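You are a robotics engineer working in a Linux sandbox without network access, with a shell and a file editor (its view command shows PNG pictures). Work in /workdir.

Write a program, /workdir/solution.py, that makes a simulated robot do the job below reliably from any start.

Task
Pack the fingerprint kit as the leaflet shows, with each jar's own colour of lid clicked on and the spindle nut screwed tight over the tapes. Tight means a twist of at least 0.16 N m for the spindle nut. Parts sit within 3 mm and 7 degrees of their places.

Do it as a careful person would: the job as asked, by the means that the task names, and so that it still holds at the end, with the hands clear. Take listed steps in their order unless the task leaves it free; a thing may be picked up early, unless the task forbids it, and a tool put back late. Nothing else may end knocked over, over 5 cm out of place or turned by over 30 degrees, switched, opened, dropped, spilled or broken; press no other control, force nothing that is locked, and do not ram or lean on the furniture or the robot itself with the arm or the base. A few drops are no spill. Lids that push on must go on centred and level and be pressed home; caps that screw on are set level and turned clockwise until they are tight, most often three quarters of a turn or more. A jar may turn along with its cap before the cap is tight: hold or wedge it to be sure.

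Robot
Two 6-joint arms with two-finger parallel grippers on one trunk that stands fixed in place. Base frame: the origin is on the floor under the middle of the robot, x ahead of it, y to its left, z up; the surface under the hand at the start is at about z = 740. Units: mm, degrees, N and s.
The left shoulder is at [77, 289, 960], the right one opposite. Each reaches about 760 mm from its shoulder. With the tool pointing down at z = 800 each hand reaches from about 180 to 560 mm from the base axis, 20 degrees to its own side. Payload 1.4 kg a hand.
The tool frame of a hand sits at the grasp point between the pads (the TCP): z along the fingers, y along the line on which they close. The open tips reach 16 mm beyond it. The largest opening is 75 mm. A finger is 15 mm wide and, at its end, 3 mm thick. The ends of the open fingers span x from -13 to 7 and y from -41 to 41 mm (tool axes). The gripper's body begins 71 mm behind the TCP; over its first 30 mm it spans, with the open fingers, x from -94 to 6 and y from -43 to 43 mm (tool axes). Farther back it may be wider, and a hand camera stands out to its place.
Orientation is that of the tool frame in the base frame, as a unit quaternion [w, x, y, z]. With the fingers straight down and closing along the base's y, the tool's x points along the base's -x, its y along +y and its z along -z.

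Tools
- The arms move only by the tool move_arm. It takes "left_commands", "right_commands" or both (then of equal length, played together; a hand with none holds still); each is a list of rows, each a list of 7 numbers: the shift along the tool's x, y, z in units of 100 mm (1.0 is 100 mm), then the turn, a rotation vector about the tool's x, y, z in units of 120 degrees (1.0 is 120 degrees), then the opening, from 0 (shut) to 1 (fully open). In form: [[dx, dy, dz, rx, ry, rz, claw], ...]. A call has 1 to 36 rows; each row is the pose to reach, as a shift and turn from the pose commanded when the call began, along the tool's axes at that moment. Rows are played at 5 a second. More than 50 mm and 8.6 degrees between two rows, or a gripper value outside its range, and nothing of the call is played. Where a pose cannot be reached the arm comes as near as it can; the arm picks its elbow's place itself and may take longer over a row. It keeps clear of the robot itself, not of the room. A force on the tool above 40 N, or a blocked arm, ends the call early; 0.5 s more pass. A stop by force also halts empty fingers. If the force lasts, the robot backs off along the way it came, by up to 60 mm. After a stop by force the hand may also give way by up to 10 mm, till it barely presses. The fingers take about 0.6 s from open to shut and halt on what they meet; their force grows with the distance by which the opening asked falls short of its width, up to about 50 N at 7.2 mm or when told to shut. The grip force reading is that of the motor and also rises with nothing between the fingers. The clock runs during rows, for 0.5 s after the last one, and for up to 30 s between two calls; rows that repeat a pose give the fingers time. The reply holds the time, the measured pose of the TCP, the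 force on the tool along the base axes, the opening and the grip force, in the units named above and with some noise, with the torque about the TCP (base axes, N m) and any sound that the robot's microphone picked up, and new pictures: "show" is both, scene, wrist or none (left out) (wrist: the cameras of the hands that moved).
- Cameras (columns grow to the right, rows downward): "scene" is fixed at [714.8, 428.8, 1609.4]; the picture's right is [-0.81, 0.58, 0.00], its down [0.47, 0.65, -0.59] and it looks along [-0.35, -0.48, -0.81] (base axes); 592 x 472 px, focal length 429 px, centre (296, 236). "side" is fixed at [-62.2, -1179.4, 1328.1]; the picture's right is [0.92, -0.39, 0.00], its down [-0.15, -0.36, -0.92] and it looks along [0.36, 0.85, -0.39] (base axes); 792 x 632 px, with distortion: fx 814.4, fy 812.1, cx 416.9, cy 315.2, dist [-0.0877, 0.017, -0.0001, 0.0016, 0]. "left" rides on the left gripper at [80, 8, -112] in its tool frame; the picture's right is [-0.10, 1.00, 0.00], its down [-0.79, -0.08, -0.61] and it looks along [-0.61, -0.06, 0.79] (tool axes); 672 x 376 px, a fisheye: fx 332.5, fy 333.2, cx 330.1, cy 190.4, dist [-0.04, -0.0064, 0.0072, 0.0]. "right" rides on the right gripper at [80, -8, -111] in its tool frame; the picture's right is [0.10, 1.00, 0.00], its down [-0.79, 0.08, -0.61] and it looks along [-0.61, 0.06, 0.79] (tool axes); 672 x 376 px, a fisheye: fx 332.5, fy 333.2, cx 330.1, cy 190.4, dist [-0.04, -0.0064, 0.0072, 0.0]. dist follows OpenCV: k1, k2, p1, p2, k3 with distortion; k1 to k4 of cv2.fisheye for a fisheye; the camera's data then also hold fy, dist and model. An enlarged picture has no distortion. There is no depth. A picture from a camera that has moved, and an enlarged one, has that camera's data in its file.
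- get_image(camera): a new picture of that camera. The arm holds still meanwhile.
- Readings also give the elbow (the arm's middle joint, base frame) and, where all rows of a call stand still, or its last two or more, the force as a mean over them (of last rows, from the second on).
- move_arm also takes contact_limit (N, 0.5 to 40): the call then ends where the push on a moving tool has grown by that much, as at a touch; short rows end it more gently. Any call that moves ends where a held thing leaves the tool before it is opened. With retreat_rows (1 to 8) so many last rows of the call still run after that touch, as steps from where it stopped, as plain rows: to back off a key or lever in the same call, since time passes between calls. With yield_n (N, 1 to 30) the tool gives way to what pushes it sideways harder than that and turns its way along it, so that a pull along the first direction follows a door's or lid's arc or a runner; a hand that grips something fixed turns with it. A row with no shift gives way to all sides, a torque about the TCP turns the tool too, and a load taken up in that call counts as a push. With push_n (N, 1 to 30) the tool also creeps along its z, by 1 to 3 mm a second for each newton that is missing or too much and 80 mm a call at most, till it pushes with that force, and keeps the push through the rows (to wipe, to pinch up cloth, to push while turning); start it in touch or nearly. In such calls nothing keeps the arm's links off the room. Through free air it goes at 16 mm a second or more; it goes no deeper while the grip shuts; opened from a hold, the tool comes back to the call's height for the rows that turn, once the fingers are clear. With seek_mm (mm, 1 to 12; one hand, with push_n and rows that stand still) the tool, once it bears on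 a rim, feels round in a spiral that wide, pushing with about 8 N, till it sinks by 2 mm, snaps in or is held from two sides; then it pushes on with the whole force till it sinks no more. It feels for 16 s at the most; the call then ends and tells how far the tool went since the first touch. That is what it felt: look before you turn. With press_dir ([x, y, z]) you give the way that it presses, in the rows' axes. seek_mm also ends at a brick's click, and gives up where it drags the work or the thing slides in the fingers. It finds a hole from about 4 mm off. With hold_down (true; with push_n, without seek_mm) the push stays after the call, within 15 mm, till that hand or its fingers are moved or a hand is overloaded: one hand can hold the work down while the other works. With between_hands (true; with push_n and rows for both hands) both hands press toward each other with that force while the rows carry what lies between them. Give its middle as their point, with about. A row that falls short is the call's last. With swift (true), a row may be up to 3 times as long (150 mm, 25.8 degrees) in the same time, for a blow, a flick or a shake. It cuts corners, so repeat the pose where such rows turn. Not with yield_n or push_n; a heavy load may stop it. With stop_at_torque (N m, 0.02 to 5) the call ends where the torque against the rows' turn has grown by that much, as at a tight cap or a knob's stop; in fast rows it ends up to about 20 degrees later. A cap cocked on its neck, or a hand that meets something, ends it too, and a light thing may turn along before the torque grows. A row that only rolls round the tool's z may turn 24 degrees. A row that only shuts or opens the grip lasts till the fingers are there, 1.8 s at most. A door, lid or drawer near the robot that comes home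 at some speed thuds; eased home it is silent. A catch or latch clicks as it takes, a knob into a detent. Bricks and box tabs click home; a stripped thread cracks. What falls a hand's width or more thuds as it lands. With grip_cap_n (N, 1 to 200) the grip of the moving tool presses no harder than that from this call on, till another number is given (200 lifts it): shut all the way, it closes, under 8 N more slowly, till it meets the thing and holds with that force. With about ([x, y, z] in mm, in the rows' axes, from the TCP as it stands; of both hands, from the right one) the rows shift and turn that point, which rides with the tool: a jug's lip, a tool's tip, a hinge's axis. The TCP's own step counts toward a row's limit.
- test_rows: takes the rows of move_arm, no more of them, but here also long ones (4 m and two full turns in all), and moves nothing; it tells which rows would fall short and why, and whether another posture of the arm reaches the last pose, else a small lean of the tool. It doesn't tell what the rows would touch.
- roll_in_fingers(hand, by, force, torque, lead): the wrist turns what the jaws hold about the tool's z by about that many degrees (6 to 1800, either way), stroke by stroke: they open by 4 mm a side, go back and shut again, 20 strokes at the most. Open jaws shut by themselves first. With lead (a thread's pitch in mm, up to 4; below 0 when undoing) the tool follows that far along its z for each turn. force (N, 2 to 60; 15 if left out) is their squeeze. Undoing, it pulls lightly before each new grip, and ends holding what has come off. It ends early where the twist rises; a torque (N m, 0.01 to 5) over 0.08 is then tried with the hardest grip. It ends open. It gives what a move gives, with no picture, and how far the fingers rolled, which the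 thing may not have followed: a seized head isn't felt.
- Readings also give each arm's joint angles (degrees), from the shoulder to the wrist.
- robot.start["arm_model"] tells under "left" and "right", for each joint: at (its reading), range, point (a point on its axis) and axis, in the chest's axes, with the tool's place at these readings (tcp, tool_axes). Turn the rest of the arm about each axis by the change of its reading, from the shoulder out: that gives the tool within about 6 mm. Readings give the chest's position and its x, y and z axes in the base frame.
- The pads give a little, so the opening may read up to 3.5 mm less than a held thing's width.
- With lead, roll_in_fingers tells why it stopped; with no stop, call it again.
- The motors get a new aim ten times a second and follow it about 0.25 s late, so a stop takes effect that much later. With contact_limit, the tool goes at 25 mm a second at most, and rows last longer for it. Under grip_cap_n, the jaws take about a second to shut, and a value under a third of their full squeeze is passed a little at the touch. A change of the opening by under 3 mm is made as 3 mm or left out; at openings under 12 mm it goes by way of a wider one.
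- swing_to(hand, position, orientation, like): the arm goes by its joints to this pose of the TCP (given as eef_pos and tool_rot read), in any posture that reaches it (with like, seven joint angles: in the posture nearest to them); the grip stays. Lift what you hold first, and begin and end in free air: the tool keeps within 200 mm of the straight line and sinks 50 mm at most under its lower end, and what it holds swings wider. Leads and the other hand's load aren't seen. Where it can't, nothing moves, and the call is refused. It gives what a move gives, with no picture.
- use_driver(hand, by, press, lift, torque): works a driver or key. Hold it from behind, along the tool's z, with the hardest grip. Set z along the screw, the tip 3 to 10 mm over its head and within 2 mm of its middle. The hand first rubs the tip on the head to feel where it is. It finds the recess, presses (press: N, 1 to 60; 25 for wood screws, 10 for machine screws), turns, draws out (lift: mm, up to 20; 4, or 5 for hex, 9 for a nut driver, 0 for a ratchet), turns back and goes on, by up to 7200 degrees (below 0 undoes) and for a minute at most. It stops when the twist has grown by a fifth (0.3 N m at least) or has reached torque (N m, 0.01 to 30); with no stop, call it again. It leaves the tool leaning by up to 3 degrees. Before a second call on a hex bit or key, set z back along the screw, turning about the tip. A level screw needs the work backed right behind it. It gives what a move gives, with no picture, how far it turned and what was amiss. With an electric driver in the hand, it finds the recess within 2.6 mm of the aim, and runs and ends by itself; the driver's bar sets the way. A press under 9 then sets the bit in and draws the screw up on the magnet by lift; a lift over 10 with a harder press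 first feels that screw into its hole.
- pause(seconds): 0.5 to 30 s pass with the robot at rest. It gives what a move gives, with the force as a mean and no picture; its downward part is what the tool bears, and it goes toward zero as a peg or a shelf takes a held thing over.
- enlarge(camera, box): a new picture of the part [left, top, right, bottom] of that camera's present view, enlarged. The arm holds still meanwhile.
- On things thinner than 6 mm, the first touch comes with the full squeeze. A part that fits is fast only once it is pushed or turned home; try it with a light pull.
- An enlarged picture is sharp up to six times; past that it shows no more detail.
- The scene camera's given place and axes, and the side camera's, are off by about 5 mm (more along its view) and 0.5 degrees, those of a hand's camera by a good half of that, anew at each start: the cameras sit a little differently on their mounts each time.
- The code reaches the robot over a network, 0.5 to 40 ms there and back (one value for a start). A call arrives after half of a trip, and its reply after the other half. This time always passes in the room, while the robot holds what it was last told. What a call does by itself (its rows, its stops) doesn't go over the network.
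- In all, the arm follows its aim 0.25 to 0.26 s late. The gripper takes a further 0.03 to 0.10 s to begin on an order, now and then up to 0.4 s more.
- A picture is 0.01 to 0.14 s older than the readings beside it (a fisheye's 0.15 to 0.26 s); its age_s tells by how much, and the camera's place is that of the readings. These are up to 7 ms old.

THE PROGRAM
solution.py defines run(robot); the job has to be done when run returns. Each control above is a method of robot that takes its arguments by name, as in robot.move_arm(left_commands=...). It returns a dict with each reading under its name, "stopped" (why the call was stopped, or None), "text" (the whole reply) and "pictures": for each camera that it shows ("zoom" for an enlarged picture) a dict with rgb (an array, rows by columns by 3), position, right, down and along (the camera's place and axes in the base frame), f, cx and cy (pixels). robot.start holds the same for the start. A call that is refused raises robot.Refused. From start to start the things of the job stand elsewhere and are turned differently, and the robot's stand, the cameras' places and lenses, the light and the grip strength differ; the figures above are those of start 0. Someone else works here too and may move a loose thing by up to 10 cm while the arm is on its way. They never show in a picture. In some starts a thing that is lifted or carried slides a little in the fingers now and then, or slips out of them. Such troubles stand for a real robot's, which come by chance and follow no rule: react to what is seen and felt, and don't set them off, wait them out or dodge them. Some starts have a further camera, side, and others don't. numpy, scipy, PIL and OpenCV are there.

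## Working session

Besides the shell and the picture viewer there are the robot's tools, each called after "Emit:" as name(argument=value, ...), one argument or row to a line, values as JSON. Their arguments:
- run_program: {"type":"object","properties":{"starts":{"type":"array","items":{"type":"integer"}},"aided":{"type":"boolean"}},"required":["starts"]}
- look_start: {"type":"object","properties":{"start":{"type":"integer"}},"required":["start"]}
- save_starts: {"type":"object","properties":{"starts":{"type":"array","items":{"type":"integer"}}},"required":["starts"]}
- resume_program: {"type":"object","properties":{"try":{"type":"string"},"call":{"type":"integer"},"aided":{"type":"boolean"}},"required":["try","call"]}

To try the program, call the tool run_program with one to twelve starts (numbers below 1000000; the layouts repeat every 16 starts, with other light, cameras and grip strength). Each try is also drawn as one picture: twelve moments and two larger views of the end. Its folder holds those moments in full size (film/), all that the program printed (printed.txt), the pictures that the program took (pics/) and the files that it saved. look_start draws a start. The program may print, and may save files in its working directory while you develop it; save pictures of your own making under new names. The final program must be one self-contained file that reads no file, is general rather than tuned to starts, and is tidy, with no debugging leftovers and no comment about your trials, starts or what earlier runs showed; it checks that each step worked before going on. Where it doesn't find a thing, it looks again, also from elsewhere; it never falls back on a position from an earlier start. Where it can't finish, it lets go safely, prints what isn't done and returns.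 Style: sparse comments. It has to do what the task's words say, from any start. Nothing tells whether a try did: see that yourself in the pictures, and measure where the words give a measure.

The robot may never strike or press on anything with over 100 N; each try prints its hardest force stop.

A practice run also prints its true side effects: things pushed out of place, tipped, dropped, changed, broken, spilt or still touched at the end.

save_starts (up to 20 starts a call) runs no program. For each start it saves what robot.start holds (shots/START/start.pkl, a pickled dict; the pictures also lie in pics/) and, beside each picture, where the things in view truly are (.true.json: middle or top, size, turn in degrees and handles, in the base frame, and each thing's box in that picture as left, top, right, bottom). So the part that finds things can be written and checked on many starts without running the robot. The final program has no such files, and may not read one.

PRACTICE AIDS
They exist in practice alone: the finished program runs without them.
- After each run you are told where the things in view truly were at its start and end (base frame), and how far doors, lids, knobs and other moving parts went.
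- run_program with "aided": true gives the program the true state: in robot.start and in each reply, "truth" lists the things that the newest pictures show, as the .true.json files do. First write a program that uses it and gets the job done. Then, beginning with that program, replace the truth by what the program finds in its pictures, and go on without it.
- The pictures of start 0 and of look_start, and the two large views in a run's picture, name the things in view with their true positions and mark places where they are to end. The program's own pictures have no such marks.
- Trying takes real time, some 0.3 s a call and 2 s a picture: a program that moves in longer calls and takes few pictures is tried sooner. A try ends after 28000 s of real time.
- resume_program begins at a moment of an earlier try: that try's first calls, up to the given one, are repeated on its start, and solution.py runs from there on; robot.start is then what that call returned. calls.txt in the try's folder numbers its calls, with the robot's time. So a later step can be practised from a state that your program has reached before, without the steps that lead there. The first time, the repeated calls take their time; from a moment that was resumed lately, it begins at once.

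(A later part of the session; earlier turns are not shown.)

Emit:
run_program(
  starts=[136,137,138,139,140,141,142,143],
)

```text
start 136: the program ran to its end; ended at 1133 s after 636 calls; force stops 0; side effects: none; picture: runs/043_start136/film.png
truly, at the start (base frame, mm): kit caddy middle [321.0, -46.0, 788.0], turned 112.0 degrees; powder jar middle [360.0, 482.0, 763.0], turned -57.0 degrees; powder jar middle [543.0, 358.0, 763.0], turned 111.0 degrees; powder jar middle [222.0, 236.0, 763.0], turned -94.0 degrees; powder brush middle [435.0, 314.0, 813.0], turned -109.0 degrees; powder brush middle [402.0, 215.0, 813.0], turned -109.0 degrees; magnetic wand middle [419.0, 264.0, 797.0], turned -109.0 degrees; card pack middle [501.0, -338.0, 781.0], turned -84.0 degrees; card pack middle [506.0, -386.0, 781.0], turned -84.0 degrees; ink box middle [496.0, -291.0, 781.0], turned -84.0 degrees; ultraviolet torch middle [404.0, -438.0, 783.0], turned -130.0 degrees; brass loupe middle [194.0, -323.0, 762.0], turned -170.0 degrees; lifting tape roll middle [525.0, -62.0, 752.0], turned -171.0 degrees; lifting tape roll middle [291.0, -375.0, 752.0], turned -163.0 degrees; jar lid middle [571.0, 187.0, 747.0], turned -119.0 degrees; jar lid middle [237.0, 309.0, 747.0], turned 154.0 degrees
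truly, at the end (base frame, mm): kit caddy middle [321.0, -45.0, 788.0], turned 112.0 degrees; powder jar middle [404.0, -147.0, 775.0], turned -144.0 degrees; powder jar middle [380.0, -87.0, 775.0], turned 60.0 degrees; powder jar middle [356.0, -25.0, 775.0], turned 161.0 degrees; powder brush middle [334.0, -191.0, 819.0], turned -169.0 degrees; powder brush middle [318.0, -152.0, 819.0], turned 130.0 degrees; magnetic wand middle [303.0, -113.0, 803.0], turned -57.0 degrees; card pack middle [334.0, 31.0, 785.0], turned 112.0 degrees; card pack middle [320.0, 67.0, 785.0], turned 111.0 degrees; ink box middle [306.0, 102.0, 785.0], turned 112.0 degrees; ultraviolet torch middle [283.0, -66.0, 795.0], turned -55.0 degrees; brass loupe middle [261.0, -12.0, 774.0], turned -154.0 degrees; lifting tape roll middle [237.0, 55.0, 786.0], turned -132.0 degrees; lifting tape roll middle [238.0, 57.0, 810.0], turned -105.0 degrees; jar lid middle [404.0, -147.0, 796.0], turned -157.0 degrees; jar lid middle [380.0, -87.0, 796.0], turned -67.0 degrees
black jar: its place is out of reach
black jar: its place is out of reach
The kit is packed.

start 137: the program ran to its end; ended at 949 s after 500 calls; force stops 0; side effects: none; picture: runs/043_start137/film.png
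truly, at the start (base frame, mm): kit caddy middle [356.0, -18.0, 788.0], turned -90.0 degrees; powder jar middle [594.0, 66.0, 763.0], turned 18.0 degrees; powder jar middle [636.0, 437.0, 763.0], turned -166.0 degrees; powder jar middle [473.0, 401.0, 763.0], turned 89.0 degrees; powder brush middle [565.0, 318.0, 813.0], turned -83.0 degrees; powder brush middle [578.0, 215.0, 813.0], turned -83.0 degrees; magnetic wand middle [571.0, 266.0, 797.0], turned -83.0 degrees; card pack middle [555.0, -340.0, 781.0], turned -90.0 degrees; card pack middle [555.0, -388.0, 781.0], turned -90.0 degrees; ink box middle [555.0, -292.0, 781.0], turned -90.0 degrees; ultraviolet torch middle [404.0, -307.0, 783.0], turned 15.0 degrees; brass loupe middle [644.0, -230.0, 762.0], turned -74.0 degrees; lifting tape roll middle [341.0, -446.0, 752.0], turned 156.0 degrees; lifting tape roll middle [545.0, -172.0, 752.0], turned 99.0 degrees; jar lid middle [293.0, 252.0, 747.0], turned 33.0 degrees; jar lid middle [417.0, 212.0, 747.0], turned -21.0 degrees
truly, at the end (base frame, mm): kit caddy middle [356.0, -18.0, 788.0], turned -90.0 degrees; powder jar middle [316.0, 107.0, 775.0], turned 5.0 degrees; powder jar middle [316.0, 41.0, 775.0], turned 140.0 degrees; powder jar middle [316.0, -24.0, 775.0], turned -13.0 degrees; powder brush middle [399.0, 80.0, 819.0], turned -97.0 degrees; powder brush middle [399.0, 122.0, 819.0], turned -97.0 degrees; magnetic wand middle [398.0, 38.0, 803.0], turned -162.0 degrees; card pack middle [316.0, -84.0, 785.0], turned -90.0 degrees; card pack middle [316.0, -123.0, 785.0], turned -90.0 degrees; ink box middle [315.0, -161.0, 785.0], turned -90.0 degrees; ultraviolet torch middle [398.0, -15.0, 795.0], turned 122.0 degrees; brass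 loupe middle [398.0, -72.0, 774.0], turned -63.0 degrees; lifting tape roll middle [396.0, -144.0, 810.0], turned -149.0 degrees; lifting tape roll middle [395.0, -144.0, 786.0], turned 105.0 degrees; jar lid middle [316.0, 107.0, 796.0], turned 3.0 degrees; jar lid middle [316.0, 41.0, 796.0], turned -45.0 degrees
The kit is packed.

start 138: the program ran to its end; ended at 1113 s after 606 calls; force stops 0; side effects: none; picture: runs/043_start138/film.png
truly, at the start (base frame, mm): kit caddy middle [421.0, 106.0, 788.0], turned -173.0 degrees; powder jar middle [296.0, 258.0, 763.0], turned -179.0 degrees; powder jar middle [334.0, 367.0, 763.0], turned -168.0 degrees; powder jar middle [259.0, 370.0, 763.0], turned -109.0 degrees; powder brush middle [462.0, 388.0, 813.0], turned -93.0 degrees; powder brush middle [457.0, 284.0, 813.0], turned -93.0 degrees; magnetic wand middle [460.0, 336.0, 797.0], turned -93.0 degrees; card pack middle [510.0, -179.0, 781.0], turned -92.0 degrees; card pack middle [508.0, -227.0, 781.0], turned -92.0 degrees; ink box middle [512.0, -131.0, 781.0], turned -92.0 degrees; ultraviolet torch middle [434.0, -36.0, 783.0], turned 19.0 degrees; brass loupe middle [383.0, -230.0, 762.0], turned -169.0 degrees; lifting tape roll middle [249.0, -180.0, 752.0], turned 114.0 degrees; lifting tape roll middle [267.0, -335.0, 752.0], turned -148.0 degrees; jar lid middle [301.0, 460.0, 747.0], turned -142.0 degrees; jar lid middle [550.0, 291.0, 747.0], turned -90.0 degrees
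truly, at the end (base frame, mm): kit caddy middle [421.0, 106.0, 788.0], turned -173.0 degrees; powder jar middle [540.0, 161.0, 775.0], turned -76.0 degrees; powder jar middle [475.0, 153.0, 775.0], turned -167.0 degrees; powder jar middle [411.0, 145.0, 775.0], turned -92.0 degrees; powder brush middle [524.0, 76.0, 819.0], turned -126.0 degrees; powder brush middle [564.0, 82.0, 819.0], turned -113.0 degrees; magnetic wand middle [482.0, 71.0, 803.0], turned 115.0 degrees; card pack middle [350.0, 137.0, 785.0], turned -173.0 degrees; card pack middle [312.0, 133.0, 785.0], turned -173.0 degrees; ink box middle [275.0, 128.0, 785.0], turned -173.0 degrees; ultraviolet torch middle [431.0, 65.0, 795.0], turned 34.0 degrees; brass loupe middle [373.0, 57.0, 774.0], turned -168.0 degrees; lifting tape roll middle [301.0, 51.0, 810.0], turned 122.0 degrees; lifting tape roll middle [301.0, 51.0, 786.0], turned -135.0 degrees; jar lid middle [540.0, 161.0, 796.0], turned 160.0 degrees; jar lid middle [475.0, 153.0, 796.0], turned -149.0 degrees
red jar: it is not where it was seen
The kit is packed.

start 139: the program crashed; ended at 442 s after 258 calls; force stops 0; side effects: fk pack black is still touched; picture: runs/043_start139/film.png
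truly, at the start (base frame, mm): kit caddy middle [374.0, 42.0, 788.0], turned 92.0 degrees; powder jar middle [245.0, 130.0, 763.0], turned -97.0 degrees; powder jar middle [541.0, 229.0, 763.0], turned 156.0 degrees; powder jar middle [266.0, 411.0, 763.0], turned 127.0 degrees; powder brush middle [389.0, 413.0, 813.0], turned -109.0 degrees; powder brush middle [355.0, 315.0, 813.0], turned -109.0 degrees; magnetic wand middle [372.0, 364.0, 797.0], turned -109.0 degrees; card pack middle [449.0, -326.0, 781.0], turned -90.0 degrees; card pack middle [449.0, -374.0, 781.0], turned -90.0 degrees; ink box middle [449.0, -278.0, 781.0], turned -90.0 degrees; ultraviolet torch middle [545.0, -303.0, 783.0], turned -146.0 degrees; brass loupe middle [355.0, -410.0, 762.0], turned -128.0 degrees; lifting tape roll middle [300.0, -248.0, 752.0], turned -79.0 degrees; lifting tape roll middle [233.0, -371.0, 752.0], turned -24.0 degrees; jar lid middle [261.0, 335.0, 747.0], turned -148.0 degrees; jar lid middle [349.0, 515.0, 747.0], turned -97.0 degrees
truly, at the end (base frame, mm): kit caddy middle [374.0, 42.0, 788.0], turned 92.0 degrees; powder jar middle [419.0, -82.0, 775.0], turned -137.0 degrees; powder jar middle [417.0, -17.0, 775.0], turned 105.0 degrees; powder jar middle [413.0, 48.0, 775.0], turned 68.0 degrees; powder brush middle [389.0, 413.0, 813.0], turned -109.0 degrees; powder brush middle [355.0, 315.0, 813.0], turned -109.0 degrees; magnetic wand middle [372.0, 364.0, 797.0], turned -109.0 degrees; card pack middle [412.0, 109.0, 785.0], turned 92.0 degrees; card pack middle [409.0, 143.0, 839.0], turned 92.0 degrees; ink box middle [449.0, -278.0, 781.0], turned -90.0 degrees; ultraviolet torch middle [545.0, -303.0, 783.0], turned -146.0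 degrees; brass loupe middle [355.0, -410.0, 762.0], turned -128.0 degrees; lifting tape roll middle [300.0, -248.0, 752.0], turned -79.0 degrees; lifting tape roll middle [233.0, -371.0, 752.0], turned -24.0 degrees; jar lid middle [419.0, -82.0, 796.0], turned -32.0 degrees; jar lid middle [417.0, -17.0, 796.0], turned -165.0 degrees
  r = _umath_linalg.det(a, signature=signature)
Traceback (most recent call last):
  File "solution.py", line 1716, in run
    undone = packer.work()
  File "solution.py", line 1706, in work
    if self.carrier or part.support in undone or not self.attempt(self.pack, part, 8):
                                                     ~~~~~~~~~~~~^^^^^^^^^^^^^^^^^^^^
  File "solution.py", line 1667, in attempt
    if step(part):
       ~~~~^^^^^^
  File "solution.py", line 1698, in pack
    self.insert(self.way)
    ~~~~~~~~~~~^^^^^^^^^^
  File "solution.py", line 1590, in insert
    self.enter(arm, target)
    ~~~~~~~~~~^^^^^^^^^^^^^
  File "solution.py", line 1557, in enter
    arm.lower(aside @ target(height), self.foot(arm), tolerance)
    ~~~~~~~~~^^^^^^^^^^^^^^^^^^^^^^^^^^^^^^^^^^^^^^^^^^^^^^^^^^^
  File "solution.py", line 828, in lower
    if self.slide(T, point):
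       ~~~~~~~~~~^^^^^^^^^^
  File "solution.py", line 811, in slide
    way = to_twist(inverse(start) @ pose(locus(T, point) - locus(near, point)) @ near)
  File "solution.py", line 58, in to_twist
    turn = Rotation.from_matrix(T[..., :3, :3].reshape(-1, 3, 3)).as_rotvec(degrees=True)
           ~~~~~~~~~~~~~~~~~~~~^^^^^^^^^^^^^^^^^^^^^^^^^^^^^^^^^^
  File "scipy/spatial/transform/_rotation.pyx", line 1159, in scipy.spatial.transform._rotation.Rotation.from_matrix
numpy.linalg.LinAlgError: SVD did not converge

start 140: the program ran to its end; ended at 991 s after 525 calls; force stops 0; side effects: none; picture: runs/043_start140/film.png
truly, at the start (base frame, mm): kit caddy middle [500.0, -111.0, 788.0], turned -90.0 degrees; powder jar middle [641.0, 55.0, 763.0], turned 111.0 degrees; powder jar middle [402.0, 277.0, 763.0], turned 12.0 degrees; powder jar middle [498.0, 154.0, 763.0], turned -69.0 degrees; powder brush middle [594.0, 242.0, 813.0], turned -74.0 degrees; powder brush middle [622.0, 142.0, 813.0], turned -74.0 degrees; magnetic wand middle [608.0, 192.0, 797.0], turned -74.0 degrees; card pack middle [500.0, -405.0, 781.0], turned -93.0 degrees; card pack middle [498.0, -453.0, 781.0], turned -93.0 degrees; ink box middle [502.0, -357.0, 781.0], turned -93.0 degrees; ultraviolet torch middle [340.0, -497.0, 783.0], turned -127.0 degrees; brass loupe middle [434.0, -531.0, 762.0], turned 105.0 degrees; lifting tape roll middle [310.0, -379.0, 752.0], turned 115.0 degrees; lifting tape roll middle [336.0, -260.0, 752.0], turned 179.0 degrees; jar lid middle [429.0, 171.0, 747.0], turned -84.0 degrees; jar lid middle [283.0, 254.0, 747.0], turned 90.0 degrees
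truly, at the end (base frame, mm): kit caddy middle [500.0, -111.0, 788.0], turned -91.0 degrees; powder jar middle [462.0, 15.0, 775.0], turned 98.0 degrees; powder jar middle [460.0, -51.0, 775.0], turned -30.0 degrees; powder jar middle [460.0, -115.0, 775.0], turned -94.0 degrees; powder brush middle [543.0, -14.0, 819.0], turned -85.0 degrees; powder brush middle [543.0, 28.0, 819.0], turned -90.0 degrees; magnetic wand middle [543.0, -55.0, 803.0], turned -65.0 degrees; card pack middle [459.0, -177.0, 785.0], turned 89.0 degrees; card pack middle [458.0, -215.0, 785.0], turned 90.0 degrees; ink box middle [458.0, -253.0, 785.0], turned 89.0 degrees; ultraviolet torch middle [542.0, -106.0, 795.0], turned 178.0 degrees; brass loupe middle [540.0, -164.0, 774.0], turned -135.0 degrees; lifting tape roll middle [538.0, -236.0, 786.0], turned 145.0 degrees; lifting tape roll middle [539.0, -236.0, 810.0], turned 172.0 degrees; jar lid middle [462.0, 15.0, 796.0], turned -97.0 degrees; jar lid middle [460.0, -51.0, 796.0], turned 108.0 degrees
The kit is packed.

start 141: the program crashed; ended at 617 s after 358 calls; force stops 0; side effects: fk nut is still touched; picture: runs/043_start141/film.png
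truly, at the start (base frame, mm): kit caddy middle [529.0, 61.0, 788.0], turned -98.0 degrees; powder jar middle [453.0, 286.0, 763.0], turned -136.0 degrees; powder jar middle [367.0, 243.0, 763.0], turned -78.0 degrees; powder jar middle [372.0, 357.0, 763.0], turned 43.0 degrees; powder brush middle [560.0, 398.0, 813.0], turned -91.0 degrees; powder brush middle [558.0, 294.0, 813.0], turned -91.0 degrees; magnetic wand middle [559.0, 346.0, 797.0], turned -91.0 degrees; card pack middle [543.0, -245.0, 781.0], turned -89.0 degrees; card pack middle [544.0, -293.0, 781.0], turned -89.0 degrees; ink box middle [542.0, -197.0, 781.0], turned -89.0 degrees; ultraviolet torch middle [393.0, -382.0, 783.0], turned -175.0 degrees; brass loupe middle [388.0, -206.0, 762.0], turned 69.0 degrees; lifting tape roll middle [367.0, -85.0, 752.0], turned 120.0 degrees; lifting tape roll middle [343.0, -315.0, 752.0], turned 63.0 degrees; jar lid middle [729.0, 478.0, 747.0], turned 79.0 degrees; jar lid middle [477.0, 446.0, 747.0], turned -119.0 degrees
truly, at the end (base frame, mm): kit caddy middle [529.0, 61.0, 788.0], turned -98.0 degrees; powder jar middle [506.0, 190.0, 775.0], turned 170.0 degrees; powder jar middle [497.0, 126.0, 775.0], turned -2.0 degrees; powder jar middle [490.0, 61.0, 775.0], turned -101.0 degrees; powder brush middle [560.0, 398.0, 813.0], turned -91.0 degrees; powder brush middle [558.0, 294.0, 813.0], turned -91.0 degrees; magnetic wand middle [559.0, 346.0, 797.0], turned -91.0 degrees; card pack middle [481.0, 0.0, 785.0], turned -98.0 degrees; card pack middle [475.0, -37.0, 785.0], turned 82.0 degrees; ink box middle [470.0, -75.0, 785.0], turned -98.0 degrees; ultraviolet torch middle [393.0, -382.0, 783.0], turned -175.0 degrees; brass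 loupe middle [388.0, -206.0, 762.0], turned 69.0 degrees; lifting tape roll middle [553.0, -69.0, 810.0], turned 106.0 degrees; lifting tape roll middle [553.0, -68.0, 786.0], turned 74.0 degrees; jar lid middle [506.0, 190.0, 796.0], turned 53.0 degrees; jar lid middle [497.0, 126.0, 796.0], turned -162.0 degrees
  r = _umath_linalg.det(a, signature=signature)
Traceback (most recent call last):
  File "solution.py", line 1716, in run
    undone = packer.work()
  File "solution.py", line 1706, in work
    if self.carrier or part.support in undone or not self.attempt(self.pack, part, 8):
                                                     ~~~~~~~~~~~~^^^^^^^^^^^^^^^^^^^^
  File "solution.py", line 1667, in attempt
    if step(part):
       ~~~~^^^^^^
  File "solution.py", line 1698, in pack
    self.insert(self.way)
    ~~~~~~~~~~~^^^^^^^^^^
  File "solution.py", line 1590, in insert
    self.enter(arm, target)
    ~~~~~~~~~~^^^^^^^^^^^^^
  File "solution.py", line 1557, in enter
    arm.lower(aside @ target(height), self.foot(arm), tolerance)
    ~~~~~~~~~^^^^^^^^^^^^^^^^^^^^^^^^^^^^^^^^^^^^^^^^^^^^^^^^^^^
  File "solution.py", line 828, in lower
    if self.slide(T, point):
       ~~~~~~~~~~^^^^^^^^^^
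  File "solution.py", line 811, in slide
    way = to_twist(inverse(start) @ pose(locus(T, point) - locus(near, point)) @ near)
  File "solution.py", line 58, in to_twist
    turn = Rotation.from_matrix(T[..., :3, :3].reshape(-1, 3, 3)).as_rotvec(degrees=True)
           ~~~~~~~~~~~~~~~~~~~~^^^^^^^^^^^^^^^^^^^^^^^^^^^^^^^^^^
  File "scipy/spatial/transform/_rotation.pyx", line 1159, in scipy.spatial.transform._rotation.Rotation.from_matrix
numpy.linalg.LinAlgError: SVD did not converge

start 142: the program ran to its end; ended at 1790 s after 1014 calls; force stops 0; side effects: none; picture: runs/043_start142/film.png
truly, at the start (base frame, mm): kit caddy middle [407.0, -65.0, 788.0], turned -86.0 degrees; powder jar middle [583.0, 180.0, 763.0], turned 176.0 degrees; powder jar middle [268.0, -43.0, 763.0], turned -11.0 degrees; powder jar middle [293.0, 204.0, 763.0], turned 49.0 degrees; powder brush middle [495.0, 262.0, 813.0], turned -90.0 degrees; powder brush middle [495.0, 158.0, 813.0], turned -90.0 degrees; magnetic wand middle [495.0, 210.0, 797.0], turned -90.0 degrees; card pack middle [479.0, -401.0, 781.0], turned -81.0 degrees; card pack middle [487.0, -449.0, 781.0], turned -81.0 degrees; ink box middle [471.0, -354.0, 781.0], turned -81.0 degrees; ultraviolet torch middle [609.0, -363.0, 783.0], turned 35.0 degrees; brass loupe middle [542.0, -160.0, 762.0], turned -95.0 degrees; lifting tape roll middle [247.0, -282.0, 752.0], turned 86.0 degrees; lifting tape roll middle [302.0, -492.0, 752.0], turned -139.0 degrees; jar lid middle [436.0, 398.0, 747.0], turned 137.0 degrees; jar lid middle [661.0, 254.0, 747.0], turned -168.0 degrees
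truly, at the end (base frame, mm): kit caddy middle [407.0, -65.0, 788.0], turned -86.0 degrees; powder jar middle [357.0, 58.0, 775.0], turned 150.0 degrees; powder jar middle [362.0, -9.0, 775.0], turned -19.0 degrees; powder jar middle [367.0, -73.0, 775.0], turned -66.0 degrees; powder brush middle [442.0, 36.0, 819.0], turned -164.0 degrees; powder brush middle [438.0, 77.0, 819.0], turned -99.0 degrees; magnetic wand middle [444.0, -5.0, 803.0], turned -158.0 degrees; card pack middle [372.0, -133.0, 785.0], turned 94.0 degrees; card pack middle [374.0, -171.0, 785.0], turned -86.0 degrees; ink box middle [379.0, -272.0, 748.0], turned -86.0 degrees; ultraviolet torch middle [448.0, -57.0, 795.0], turned 76.0 degrees; brass loupe middle [453.0, -114.0, 774.0], turned -25.0 degrees; lifting tape roll middle [456.0, -186.0, 786.0], turned 79.0 degrees; lifting tape roll middle [456.0, -186.0, 810.0], turned -45.0 degrees; jar lid middle [357.0, 58.0, 796.0], turned 87.0 degrees; jar lid middle [362.0, -9.0, 796.0], turned 161.0 degrees
black cards: the arm was stopped on its way
ink box: the hand does not get to its place
ink box: it did not stay in its place
ink box: it is not where it was seen
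ink box: it is not where it was seen
ink box: it is not where it was seen
ink box: the fingers did not close on it
ink box: it is not where it was seen
ink box: it is not to be seen
Not done: ink box

start 143: the program ran to its end; ended at 1129 s after 593 calls; force stops 0; side effects: none; picture: runs/043_start143/film.png
truly, at the start (base frame, mm): kit caddy middle [385.0, -62.0, 788.0], turned -90.0 degrees; powder jar middle [355.0, 224.0, 763.0], turned -68.0 degrees; powder jar middle [220.0, 146.0, 763.0], turned 151.0 degrees; powder jar middle [659.0, 82.0, 763.0], turned 175.0 degrees; powder brush middle [437.0, 272.0, 813.0], turned -80.0 degrees; powder brush middle [455.0, 170.0, 813.0], turned -80.0 degrees; magnetic wand middle [446.0, 221.0, 797.0], turned -80.0 degrees; card pack middle [471.0, -424.0, 781.0], turned -64.0 degrees; card pack middle [491.0, -467.0, 781.0], turned -64.0 degrees; ink box middle [450.0, -381.0, 781.0], turned -64.0 degrees; ultraviolet torch middle [277.0, -361.0, 783.0], turned -78.0 degrees; brass loupe middle [323.0, -294.0, 762.0], turned -76.0 degrees; lifting tape roll middle [524.0, -214.0, 752.0], turned 65.0 degrees; lifting tape roll middle [242.0, -241.0, 752.0], turned -74.0 degrees; jar lid middle [554.0, 70.0, 747.0], turned 131.0 degrees; jar lid middle [229.0, 280.0, 747.0], turned -158.0 degrees
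truly, at the end (base frame, mm): kit caddy middle [385.0, -62.0, 788.0], turned -90.0 degrees; powder jar middle [345.0, 62.0, 775.0], turned -38.0 degrees; powder jar middle [345.0, -2.0, 775.0], turned 141.0 degrees; powder jar middle [345.0, -68.0, 775.0], turned 147.0 degrees; powder brush middle [428.0, 78.0, 819.0], turned -59.0 degrees; powder brush middle [428.0, 36.0, 819.0], turned -101.0 degrees; magnetic wand middle [427.0, -6.0, 803.0], turned 150.0 degrees; card pack middle [345.0, -128.0, 785.0], turned 89.0 degrees; card pack middle [345.0, -167.0, 785.0], turned 90.0 degrees; ink box middle [345.0, -204.0, 785.0], turned 90.0 degrees; ultraviolet torch middle [427.0, -58.0, 795.0], turned -6.0 degrees; brass loupe middle [428.0, -115.0, 774.0], turned -88.0 degrees; lifting tape roll middle [425.0, -187.0, 786.0], turned 71.0 degrees; lifting tape roll middle [425.0, -187.0, 810.0], turned -140.0 degrees; jar lid middle [345.0, 62.0, 796.0], turned 113.0 degrees; jar lid middle [345.0, -2.0, 796.0], turned 80.0 degrees
white lid: it is not where it was seen
The kit is packed.
```

```bash
cd /workdir; cat pt.sh; python3 st.py 043; ./pt.sh 043_start139 'black cards' -v | cut -c1-220 | tail -70
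```

```text
#!/bin/bash
# pt.sh run_start 'part' [-v] : the log of one part
f=runs/$1/log.txt
if [ "$3" = -v ]; then
awk -v p="===== $2" -v n="$2" 'index($0,"=====")==1{on=index($0,p)==1} on && (substr($0,1,6)!="      " || index($0,n) || index($0," caddy "))' $f | grep -v "joints allow\|REPLY {.stops so\|^direct" | cut -c1-140
else awk -v p="===== $2" 'index($0,"=====")==1{on=index($0,p)==1} on' $f | grep -v "joints allow\|^      \|REPLY {'stops so\|^direct\|^   shot\|^found\|travel" | cut -c1-150; fi
## 043_start136
   black jar: L25/10 F(its place is out of reac)*2 L25/11
   ink box: R5/2e RIM
   spindle nut: R-5/4 strokes right -5.00 192.00 <the torque grew by the amo>*2
   outer brush: L31/5 ns RIM ns RIM ns RIM ns RIM*2
## 043_start137
   spindle nut: R25/6 seek ns strokes right -0.00 192.00 <the torque grew by the amo>*2
## 043_start138
   red jar: L-10/8 F(it is not where it was s) L-5/8
   spindle nut: L-0/4 seek ns <the torque grew by the amo> strokes right -0.00 192.00 <the torque grew by the amo>*2
   torch: L15/3 RIM ns RIM
## 043_start139
   white lid: L5/9 RIM snap
   white cards: R25/6e RIM*2
   black cards: R31/8e ns RIM
## 043_start140
   spindle nut: R10/4 seek ns strokes right 15.00 156.00 <the torque grew by the amo>*2
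## 043_start141
   white cards: R20/7e RIM*2 ns
   ink box: R10/5e RIM
## 043_start142
   black cards: R5/2e <the held thing left the to> F(the arm was stopped on i) R-5/3e
   ink box: R-5/2e ns RIM F(the hand does not get to) RIM ns RIM F(it did not stay in its p) R-30/8e F(it is not where it was s) R-0/9 F(it is not where it was s) R30/9e F(it is not where it was s) R-20/12e F(the fingers did not clos) R20/14e F(it is not where it was s) F(it is not to be seen)
   spindle nut: R-0/4 strokes right -0.00 192.00 <the torque grew by the amo>*2
## 043_start143
   white lid: L-5/9 F(it is not where it was s) L-5/9 snap
   red lid: R-5/9 RIM snap
   spindle nut: L-10/21> R-5/4 seek ns <the torque grew by the amo> strokes right -0.00 192.00 <the torque grew by the amo>*2
===== black cards 61.59
plan black cards 7.88 right Grip(width=56, tips=44, heading=0) pitch 31.25 heading -90.12 site None q [ -3.    32.92 102.47  40.61 121.15  8
  travel right [ 444.53 -369.94  858.66] via 0.00 855.56 800.00 room 1.14
      right black cards ok share 0.95 n 56 of 59 sur 3.18 [-1.87  0.46 -0.11 -0.04  0.2  -0.19]
   shot 87 t 405.50
    lower [ 1.1  -1.3   0.56] dq [-0.19  2.11  1.88 -3.63  0.    0.  ] err [ 0.18  0.05 -0.01  0.29  0.   -0.35]
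      right black cards ok share 0.97 n 57 of 59 sur 1.76 [ 0.31 -0.17 -0.37 -0.09 -0.11 -0.01]
   shot 88 t 407.40
    lower [ 1.41 -1.46  0.54] dq [ 0.25  3.14  3.07 -6.04  0.    0.  ] err [ 0.14  0.12 -0.05  0.38  0.02  0.02]
    lower [-0.74  0.05  1.15] dq [ 0.14  1.01  0.43 -1.28  0.    0.  ] err [ 0.01  0.27 -0.47  0.33  0.03 -0.03]
  off [-0.6  -0.78 -1.01 -0.15  0.24  0.17]
  gripped 55.80
      right black cards ok share 0.97 n 60 of 62 sur 1.19 [0.02 0.16 0.34 0.25 0.64 0.03]
   shot 89 t 416.60
  in hand [-0.36  0.15 -0.31  0.25  0.69  0.03] 55.80
  bring 1 4.03 92.05 [ 49.05  58.96  55.29  39.56  69.2  -40.13]
  travel right [407.48 139.58 860.89] via 0.00 913.74 800.00 room 1.13
      right caddy ok share 0.92 n 144 of 155 sur 1.97 [ 0.99 -0.93  0.53 -0.18 -0.19 -0.02]
      right black cards ok share 0.78 n 36 of 46 sur 1.84 [-0.33 -0.18 -0.02 -0.12  0.14  0.1 ]
    DOUBT black cards right share 0.78 1.00 merit 21.43 29.82 [ -0.7   -0.28 -11.25  -0.21   0.64  -0.02]
   shot 90 t 427.90
  align [-5.02  0.43 33.53] 0.73 +- [0.42 0.12 0.15 0.13 0.53 0.31] force [ 9.2 10.2  0. ]
    lower [0.01 0.41 0.82] dq [ 0.32  0.49 -1.13  0.09  0.    0.  ] err [-0.01 -0.32  0.59 -0.56  0.05 -0.05]
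      right caddy ok share 0.92 n 134 of 148 sur 3.68 [-0.4   1.07 -0.61  0.17  0.14  0.03]
      right black cards ok share 0.96 n 49 of 50 sur 0.56 [-0.25 -0.01 -0.   -0.03  0.25  0.02]
   shot 91 t 429.60
  align [ 1.  -1.1 36.8] 0.38 +- [0.33 0.12 0.16 0.1  0.42 0.27] force [-7.7 -9.7 -1.1]
    lower [-1.99 -3.11 -4.83] dq [ 0.01  0.3   2.02 -1.93  0.    0.  ] err [ 0.06 -0.45 -0.08 -0.19 -0.01  0.08]
    lower [-0.59 -0.5   1.68] dq [ 0.03 -0.09  1.72 -1.88  0.    0.  ] err [ 0.01 -0.19  0.64 -0.56  0.06  0.01]
  entered [-1.5  -0.78  1.29] 17.50 force 5.80
  entered [-0.47  4.79  2.26] 8 force -4.60
      right caddy ok share 0.89 n 160 of 177 sur 3.90 [-1.54 -0.49 -0.27  0.01  0.2  -0.15]
      right black cards NO share 0.78 n 18 of 23 sur 6.98 [-0.53 -0.    1.24  0.04  0.18  0.09]
   shot 92 t 439.10
  NOT SEEN in hand
  align [6.46 1.07 2.44] 1.40 +- [0.44 0.12 0.22 0.11 0.51 0.27] force [-0.8 -0.2  1.6]
      scene caddy ok share 0.88 n 213 of 241 sur 0.96 [-0.02 -0.02 -0.03  0.   -0.   -0.  ]
      scene black cards NO share 0.24 n 6 of 26 sur 5.21 [ 0.08  0.14  0.64 -0.07  1.37  0.06]
   shot 93 t 439.10
      side caddy ok share 0.84 n 157 of 187 sur 0.64 [ 0.04 -0.01 -0.01  0.    0.01 -0.  ]
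   shot 94 t 439.10
  watched [6.48 1.07 2.45] 1.39
  RIM
      right caddy ok share 0.93 n 135 of 145 sur 1.70 [ 0.   -0.32 -0.4  -0.02  0.01 -0.07]
      right black cards ok share 0.63 n 43 of 70 sur 6.19 [ 0.65  0.3   1.31  0.02 -0.99  0.15]
    DOUBT black cards right share 0.63 0.81 merit -3.86 19.01 [ 2.97  1.    4.34  1.73  3.6  -1.43]
   shot 95 t 441.60
  align [-2.44  0.6  51.41] 4.06 +- [0.17 0.13 0.18 0.17 0.23 0.31] force [-2.2 -2.1 -0.4]
```

```bash
cd /workdir && ./pt.sh 043_start141 'spindle nut' | cut -c1-220 | tail -70
```

```text
===== spindle nut 82.51
plan spindle nut 31.02 left Grip(width=36, tips=9, heading=None) pitch 42.50 heading -12.00 site None q [18.27 80.44 29.99 28.16 94.24  4.  ]
    DOUBT spindle nut left share 0.92 0.95 merit 20.26 25.50 [ 2.91  1.84 -2.06  0.03  0.23  0.03]
    lower [-2.07 -0.9  -5.2 ] dq [-0.21  2.8  -0.83 -2.37  0.    0.  ] err [-0.04  0.15 -1.36  1.02  0.   -0.03]
    lower [ 1.86 -0.72  1.5 ] dq [-0.13  1.77 -0.56 -1.6   0.    0.  ] err [-0.03 -0.21  0.61  0.06 -0.    0.02]
    lower [-1.61  0.76 -5.57] dq [-0.01  0.56 -0.06 -0.99  0.    0.  ] err [-0.08 -1.06  1.03 -0.6  -0.07 -0.04]
    lower [-1.05  0.57 -2.04] dq [-0.02  0.36  0.9  -1.42  0.    0.  ] err [-0.03 -0.83  1.3  -1.02 -0.09 -0.06]
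  off [2.11 0.36 0.72 0.15 0.61 0.13]
  gripped 34.60
  in hand [-1.82  0.38 -0.02 -0.16  0.34  0.23] 34.60
  bring 1 4.20 -37.61 [36.3  55.28 60.9  22.06 89.15 -1.66]
    DOUBT spindle nut left share 0.22 0.95 merit -6.08 11.45 [  3.62  -0.65   0.28  -2.93 -16.    -0.02]
  align [-0.24  4.02 38.93] 16.37 +- [0.53 0.48 0.6  0.25 0.23 0.86] force [-9.   7.1 -0.6]
  watched [ 0.73  3.17 39.2 ] 16.26
```

```bash
cd /workdir && ./pt.sh 043_start141 'spindle nut' -v | tail -32; ./pt.sh 043_start142 'black cards' -v | head -80
```

```text
  travel left [682.59 102.63 803.71] via 0.00 853.71 800.00 room 1.31
      left caddy NO share 0.77 n 23 of 28 sur 1.85 [-1.92  1.05  0.06  0.04 -0.03  0.29]
      left spindle nut ok share 0.92 n 61 of 65 sur 4.55 [ 2.12  2.07 -1.4  -0.04 -0.07  0.27]
    DOUBT spindle nut left share 0.92 0.95 merit 20.26 25.50 [ 2.91  1.84 -2.06  0.03  0.23  0.03]
   shot 115 t 596.40
    lower [-2.07 -0.9  -5.2 ] dq [-0.21  2.8  -0.83 -2.37  0.    0.  ] err [-0.04  0.15 -1.36  1.02  0.   -0.03]
      left caddy NO share 0.87 n 39 of 41 sur 5.20 [-3.33  3.02  1.04  0.33  0.01  0.39]
      left spindle nut ok share 0.83 n 55 of 63 sur 2.19 [ 0.68 -0.31  1.2  -0.05 -0.14 -0.  ]
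   shot 116 t 598.30
    lower [ 1.86 -0.72  1.5 ] dq [-0.13  1.77 -0.56 -1.6   0.    0.  ] err [-0.03 -0.21  0.61  0.06 -0.    0.02]
    lower [-1.61  0.76 -5.57] dq [-0.01  0.56 -0.06 -0.99  0.    0.  ] err [-0.08 -1.06  1.03 -0.6  -0.07 -0.04]
    lower [-1.05  0.57 -2.04] dq [-0.02  0.36  0.9  -1.42  0.    0.  ] err [-0.03 -0.83  1.3  -1.02 -0.09 -0.06]
  off [2.11 0.36 0.72 0.15 0.61 0.13]
  gripped 34.60
      left caddy NO share 0.74 n 20 of 25 sur 0.86 [-1.14  0.59  0.05  0.02 -0.01  0.16]
      left spindle nut ok share 0.95 n 53 of 56 sur 0.91 [ 0.65 -0.15  0.39 -0.24 -0.05 -0.01]
   shot 117 t 611.20
  in hand [-1.82  0.38 -0.02 -0.16  0.34  0.23] 34.60
  bring 1 4.20 -37.61 [36.3  55.28 60.9  22.06 89.15 -1.66]
  travel left [546.2  -64.05 886.76] via 0.00 870.69 540.00 room 1.17
      left caddy NO share 0.78 n 36 of 47 sur 2.62 [-1.52  0.6  -0.01  0.05  0.1   0.17]
      left spindle nut NO share 0.22 n 12 of 56 sur 1.52 [ 0.23 -0.04  0.21 -0.04 -0.1  -0.  ]
    DOUBT spindle nut left share 0.22 0.95 merit -6.08 11.45 [  3.62  -0.65   0.28  -2.93 -16.    -0.02]
   shot 118 t 617.00
  align [-0.24  4.02 38.93] 16.37 +- [0.53 0.48 0.6  0.25 0.23 0.86] force [-9.   7.1 -0.6]
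      scene caddy ok share 0.90 n 113 of 126 sur 0.37 [ 0.    0.01 -0.01 -0.    0.   -0.  ]
      scene spindle nut NO share 0.80 n 12 of 15 sur 2.33 [-0.24 -0.   -0.13  0.16  0.12 -0.06]
   shot 119 t 617.00
      side caddy ok share 0.93 n 151 of 162 sur 0.68 [ 0.04 -0.01  0.05 -0.   -0.    0.  ]
      side spindle nut ok share 0.97 n 34 of 36 sur 4.08 [-0.36 -0.18 -0.02  0.32  0.09 -0.14]
   shot 120 t 617.00
  watched [ 0.73  3.17 39.2 ] 16.26
===== black cards 65.95
plan black cards 1.95 right Grip(width=56, tips=44, heading=0) pitch 5.00 heading -80.20 site None q [-22.65  53.48  65.41  61.23  92.44  58
  travel right [ 487.22 -445.59  859.11] via 0.00 856.31 360.00 room 1.21
      right black cards ok share 0.80 n 47 of 59 sur 2.02 [-0.88  0.62 -0.83  0.08  0.13 -0.09]
   shot 78 t 388.90
    lower [-1.09  1.39 -1.34] dq [-0.02  0.59  4.02 -4.7   0.    0.  ] err [-0.11 -0.14 -0.06 -0.09 -0.02 -0.1 ]
      right black cards ok share 0.83 n 49 of 59 sur 1.78 [-0.73 -0.72  0.34 -0.15  0.16 -0.06]
   shot 79 t 390.90
    lower [1.43 0.6  0.77] dq [-0.16  1.64  3.71 -6.01  0.    0.  ] err [-0.02  0.04  0.13 -0.    0.    0.05]
    lower [0.24 0.58 3.3 ] dq [-0.09  0.66  0.33 -1.14  0.    0.  ] err [-0.12  0.23  0.08 -0.16 -0.05 -0.01]
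    lower [0.31 0.34 0.66] dq [-0.09  0.53  0.54 -1.22  0.    0.  ] err [-0.02 -0.01 -0.09  0.24 -0.03 -0.  ]
  off [ 0.21  0.32 -0.68 -0.24  0.19  0.05]
  gripped 55.50
      right black cards ok share 0.93 n 54 of 58 sur 2.30 [-1.95 -0.04  0.37 -0.19  1.63  0.17]
   shot 80 t 403.60
  in hand [-2.37 -0.05  0.67 -0.18  1.97  0.16] 55.50
  bring 1 1.14 94.24 [ 26.14  28.57 108.78  43.43  85.83 -66.56]
  travel right [ 375.05 -171.57  859.75] via 0.00 861.46 280.00 room 1.13
    REPLY {'stopped': 'stopped in row 6 (right hand): the held thing left the tool; the commanded pose is now the measured one', 'stopped in
FAILURE black cards the arm was stopped on its way
  travel right [ 203.81 -407.99 1052.3 ] via 0.00 916.71 800.00 room 2.13
      scene caddy ok share 0.82 n 295 of 360 sur 0.05 [ 0.  0. -0.  0.  0.  0.]
   shot 81 t 417.00
      scene caddy ok share 0.82 n 296 of 361 sur 0.05 [ 0.  0. -0.  0.  0.  0.]
   shot 82 t 417.00
      side caddy ok share 0.86 n 479 of 560 sur 0.24 [-0.    0.   -0.01 -0.   -0.   -0.  ]
   shot 83 t 417.00
      scene caddy ok share 0.91 n 328 of 360 sur 0.33 [-0.    0.   -0.02  0.    0.   -0.  ]
   shot 84 t 417.00
      scene caddy ok share 0.92 n 332 of 361 sur 0.13 [-0.    0.   -0.01  0.    0.   -0.  ]
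   shot 85 t 417.00
      side caddy ok share 0.93 n 334 of 358 sur 0.66 [-0.01  0.01 -0.01 -0.   -0.   -0.  ]
   shot 86 t 417.00
      side caddy ok share 0.94 n 507 of 541 sur 0.33 [ 0.   -0.01 -0.   -0.    0.   -0.  ]
   shot 87 t 417.00
      left caddy ok share 0.93 n 316 of 337 sur 1.21 [ 0.69  0.26  0.92  0.08 -0.09 -0.01]
   shot 88 t 421.80
      left caddy ok share 0.85 n 404 of 473 sur 0.81 [ 0.54  0.18  0.32  0.02 -0.07  0.01]
   shot 89 t 424.60
      left caddy ok share 0.88 n 355 of 409 sur 1.61 [-0.61  0.16 -0.77  0.02  0.14 -0.02]
   shot 90 t 427.70
      left caddy ok share 0.78 n 200 of 248 sur 2.19 [-0.41 -1.49 -0.12 -0.2   0.06 -0.05]
   shot 91 t 431.80
   shot 92 t 438.30
      left caddy NO share 0.69 n 25 of 36 sur 0.95 [-0.34  0.72 -0.37  0.03  0.04  0.07]
   shot 93 t 441.80
   shot 94 t 445.70
      left caddy ok share 0.73 n 94 of 128 sur 1.27 [-0.75  0.98 -0.66  0.12  0.1   0.02]
   shot 95 t 449.90
      right caddy ok share 0.80 n 244 of 303 sur 0.91 [ 0.17 -0.67 -0.54 -0.07 -0.05  0.06]
   shot 96 t 456.80
      right caddy ok share 0.88 n 422 of 491 sur 1.43 [ 0.1   0.54 -0.1   0.04  0.02 -0.12]
   shot 97 t 459.70
      right caddy ok share 0.96 n 161 of 166 sur 1.89 [-0.86 -0.68 -0.47 -0.09  0.04  0.15]
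   shot 98 t 462.80
      right caddy ok share 0.95 n 340 of 364 sur 0.28 [-0.02 -0.19 -0.08 -0.03  0.    0.01]
   shot 99 t 466.70
      right caddy ok share 0.83 n 252 of 305 sur 1.29 [-0.4   0.41  0.63  0.05  0.1  -0.06]
   shot 100 t 473.40
      right caddy ok share 0.91 n 412 of 461 sur 1.01 [-0.48  0.36  0.52  0.07  0.07  0.  ]
   shot 101 t 476.90
      right caddy ok share 0.70 n 191 of 281 sur 1.31 [-0.54 -1.1   0.35 -0.09  0.06  0.07]
   shot 102 t 481.00
      right caddy ok share 0.88 n 338 of 381 sur 0.82 [ 0.51  0.71  0.04  0.07 -0.05 -0.04]
   shot 103 t 485.20
gone ['black cards']
found black cards 0.66 [ 409.38 -421.68] 109.00 next [0. 0.]
found spindle nut 0.87 [ 280.  -359.2] 0.00 next [0.   0.52]
      scene caddy ok share 0.83 n 312 of 377 sur 0.02 [-0.  0. -0.  0. -0. -0.]
      scene black cards ok share 0.72 n 59 of 82 sur 3.43 [ 3.43  3.15 -0.08 -1.12 -0.9  -8.21]
   shot 104 t 489.20
      side caddy ok share 0.85 n 479 of 561 sur 0.16 [-0.  0. -0. -0. -0. -0.]
      side black cards NO share 0.38 n 31 of 82 sur 6.97 [ 0.68 -2.41 -1.67  0.46 -0.23 -0.25]
   shot 105 t 489.20
      scene caddy ok share 0.92 n 345 of 377 sur 0.21 [-0.    0.   -0.01  0.    0.   -0.  ]
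   shot 106 t 489.20
      scene caddy ok share 0.92 n 348 of 377 sur 0.10 [-0.    0.   -0.01  0.    0.   -0.  ]
      scene black cards ok share 0.83 n 68 of 82 sur 1.73 [-0.34 -0.01 -0.05 -0.05  0.22 -0.43]
   shot 107 t 489.20
      side caddy ok share 0.94 n 336 of 358 sur 0.47 [-0.01  0.01 -0.01 -0.   -0.   -0.  ]
```

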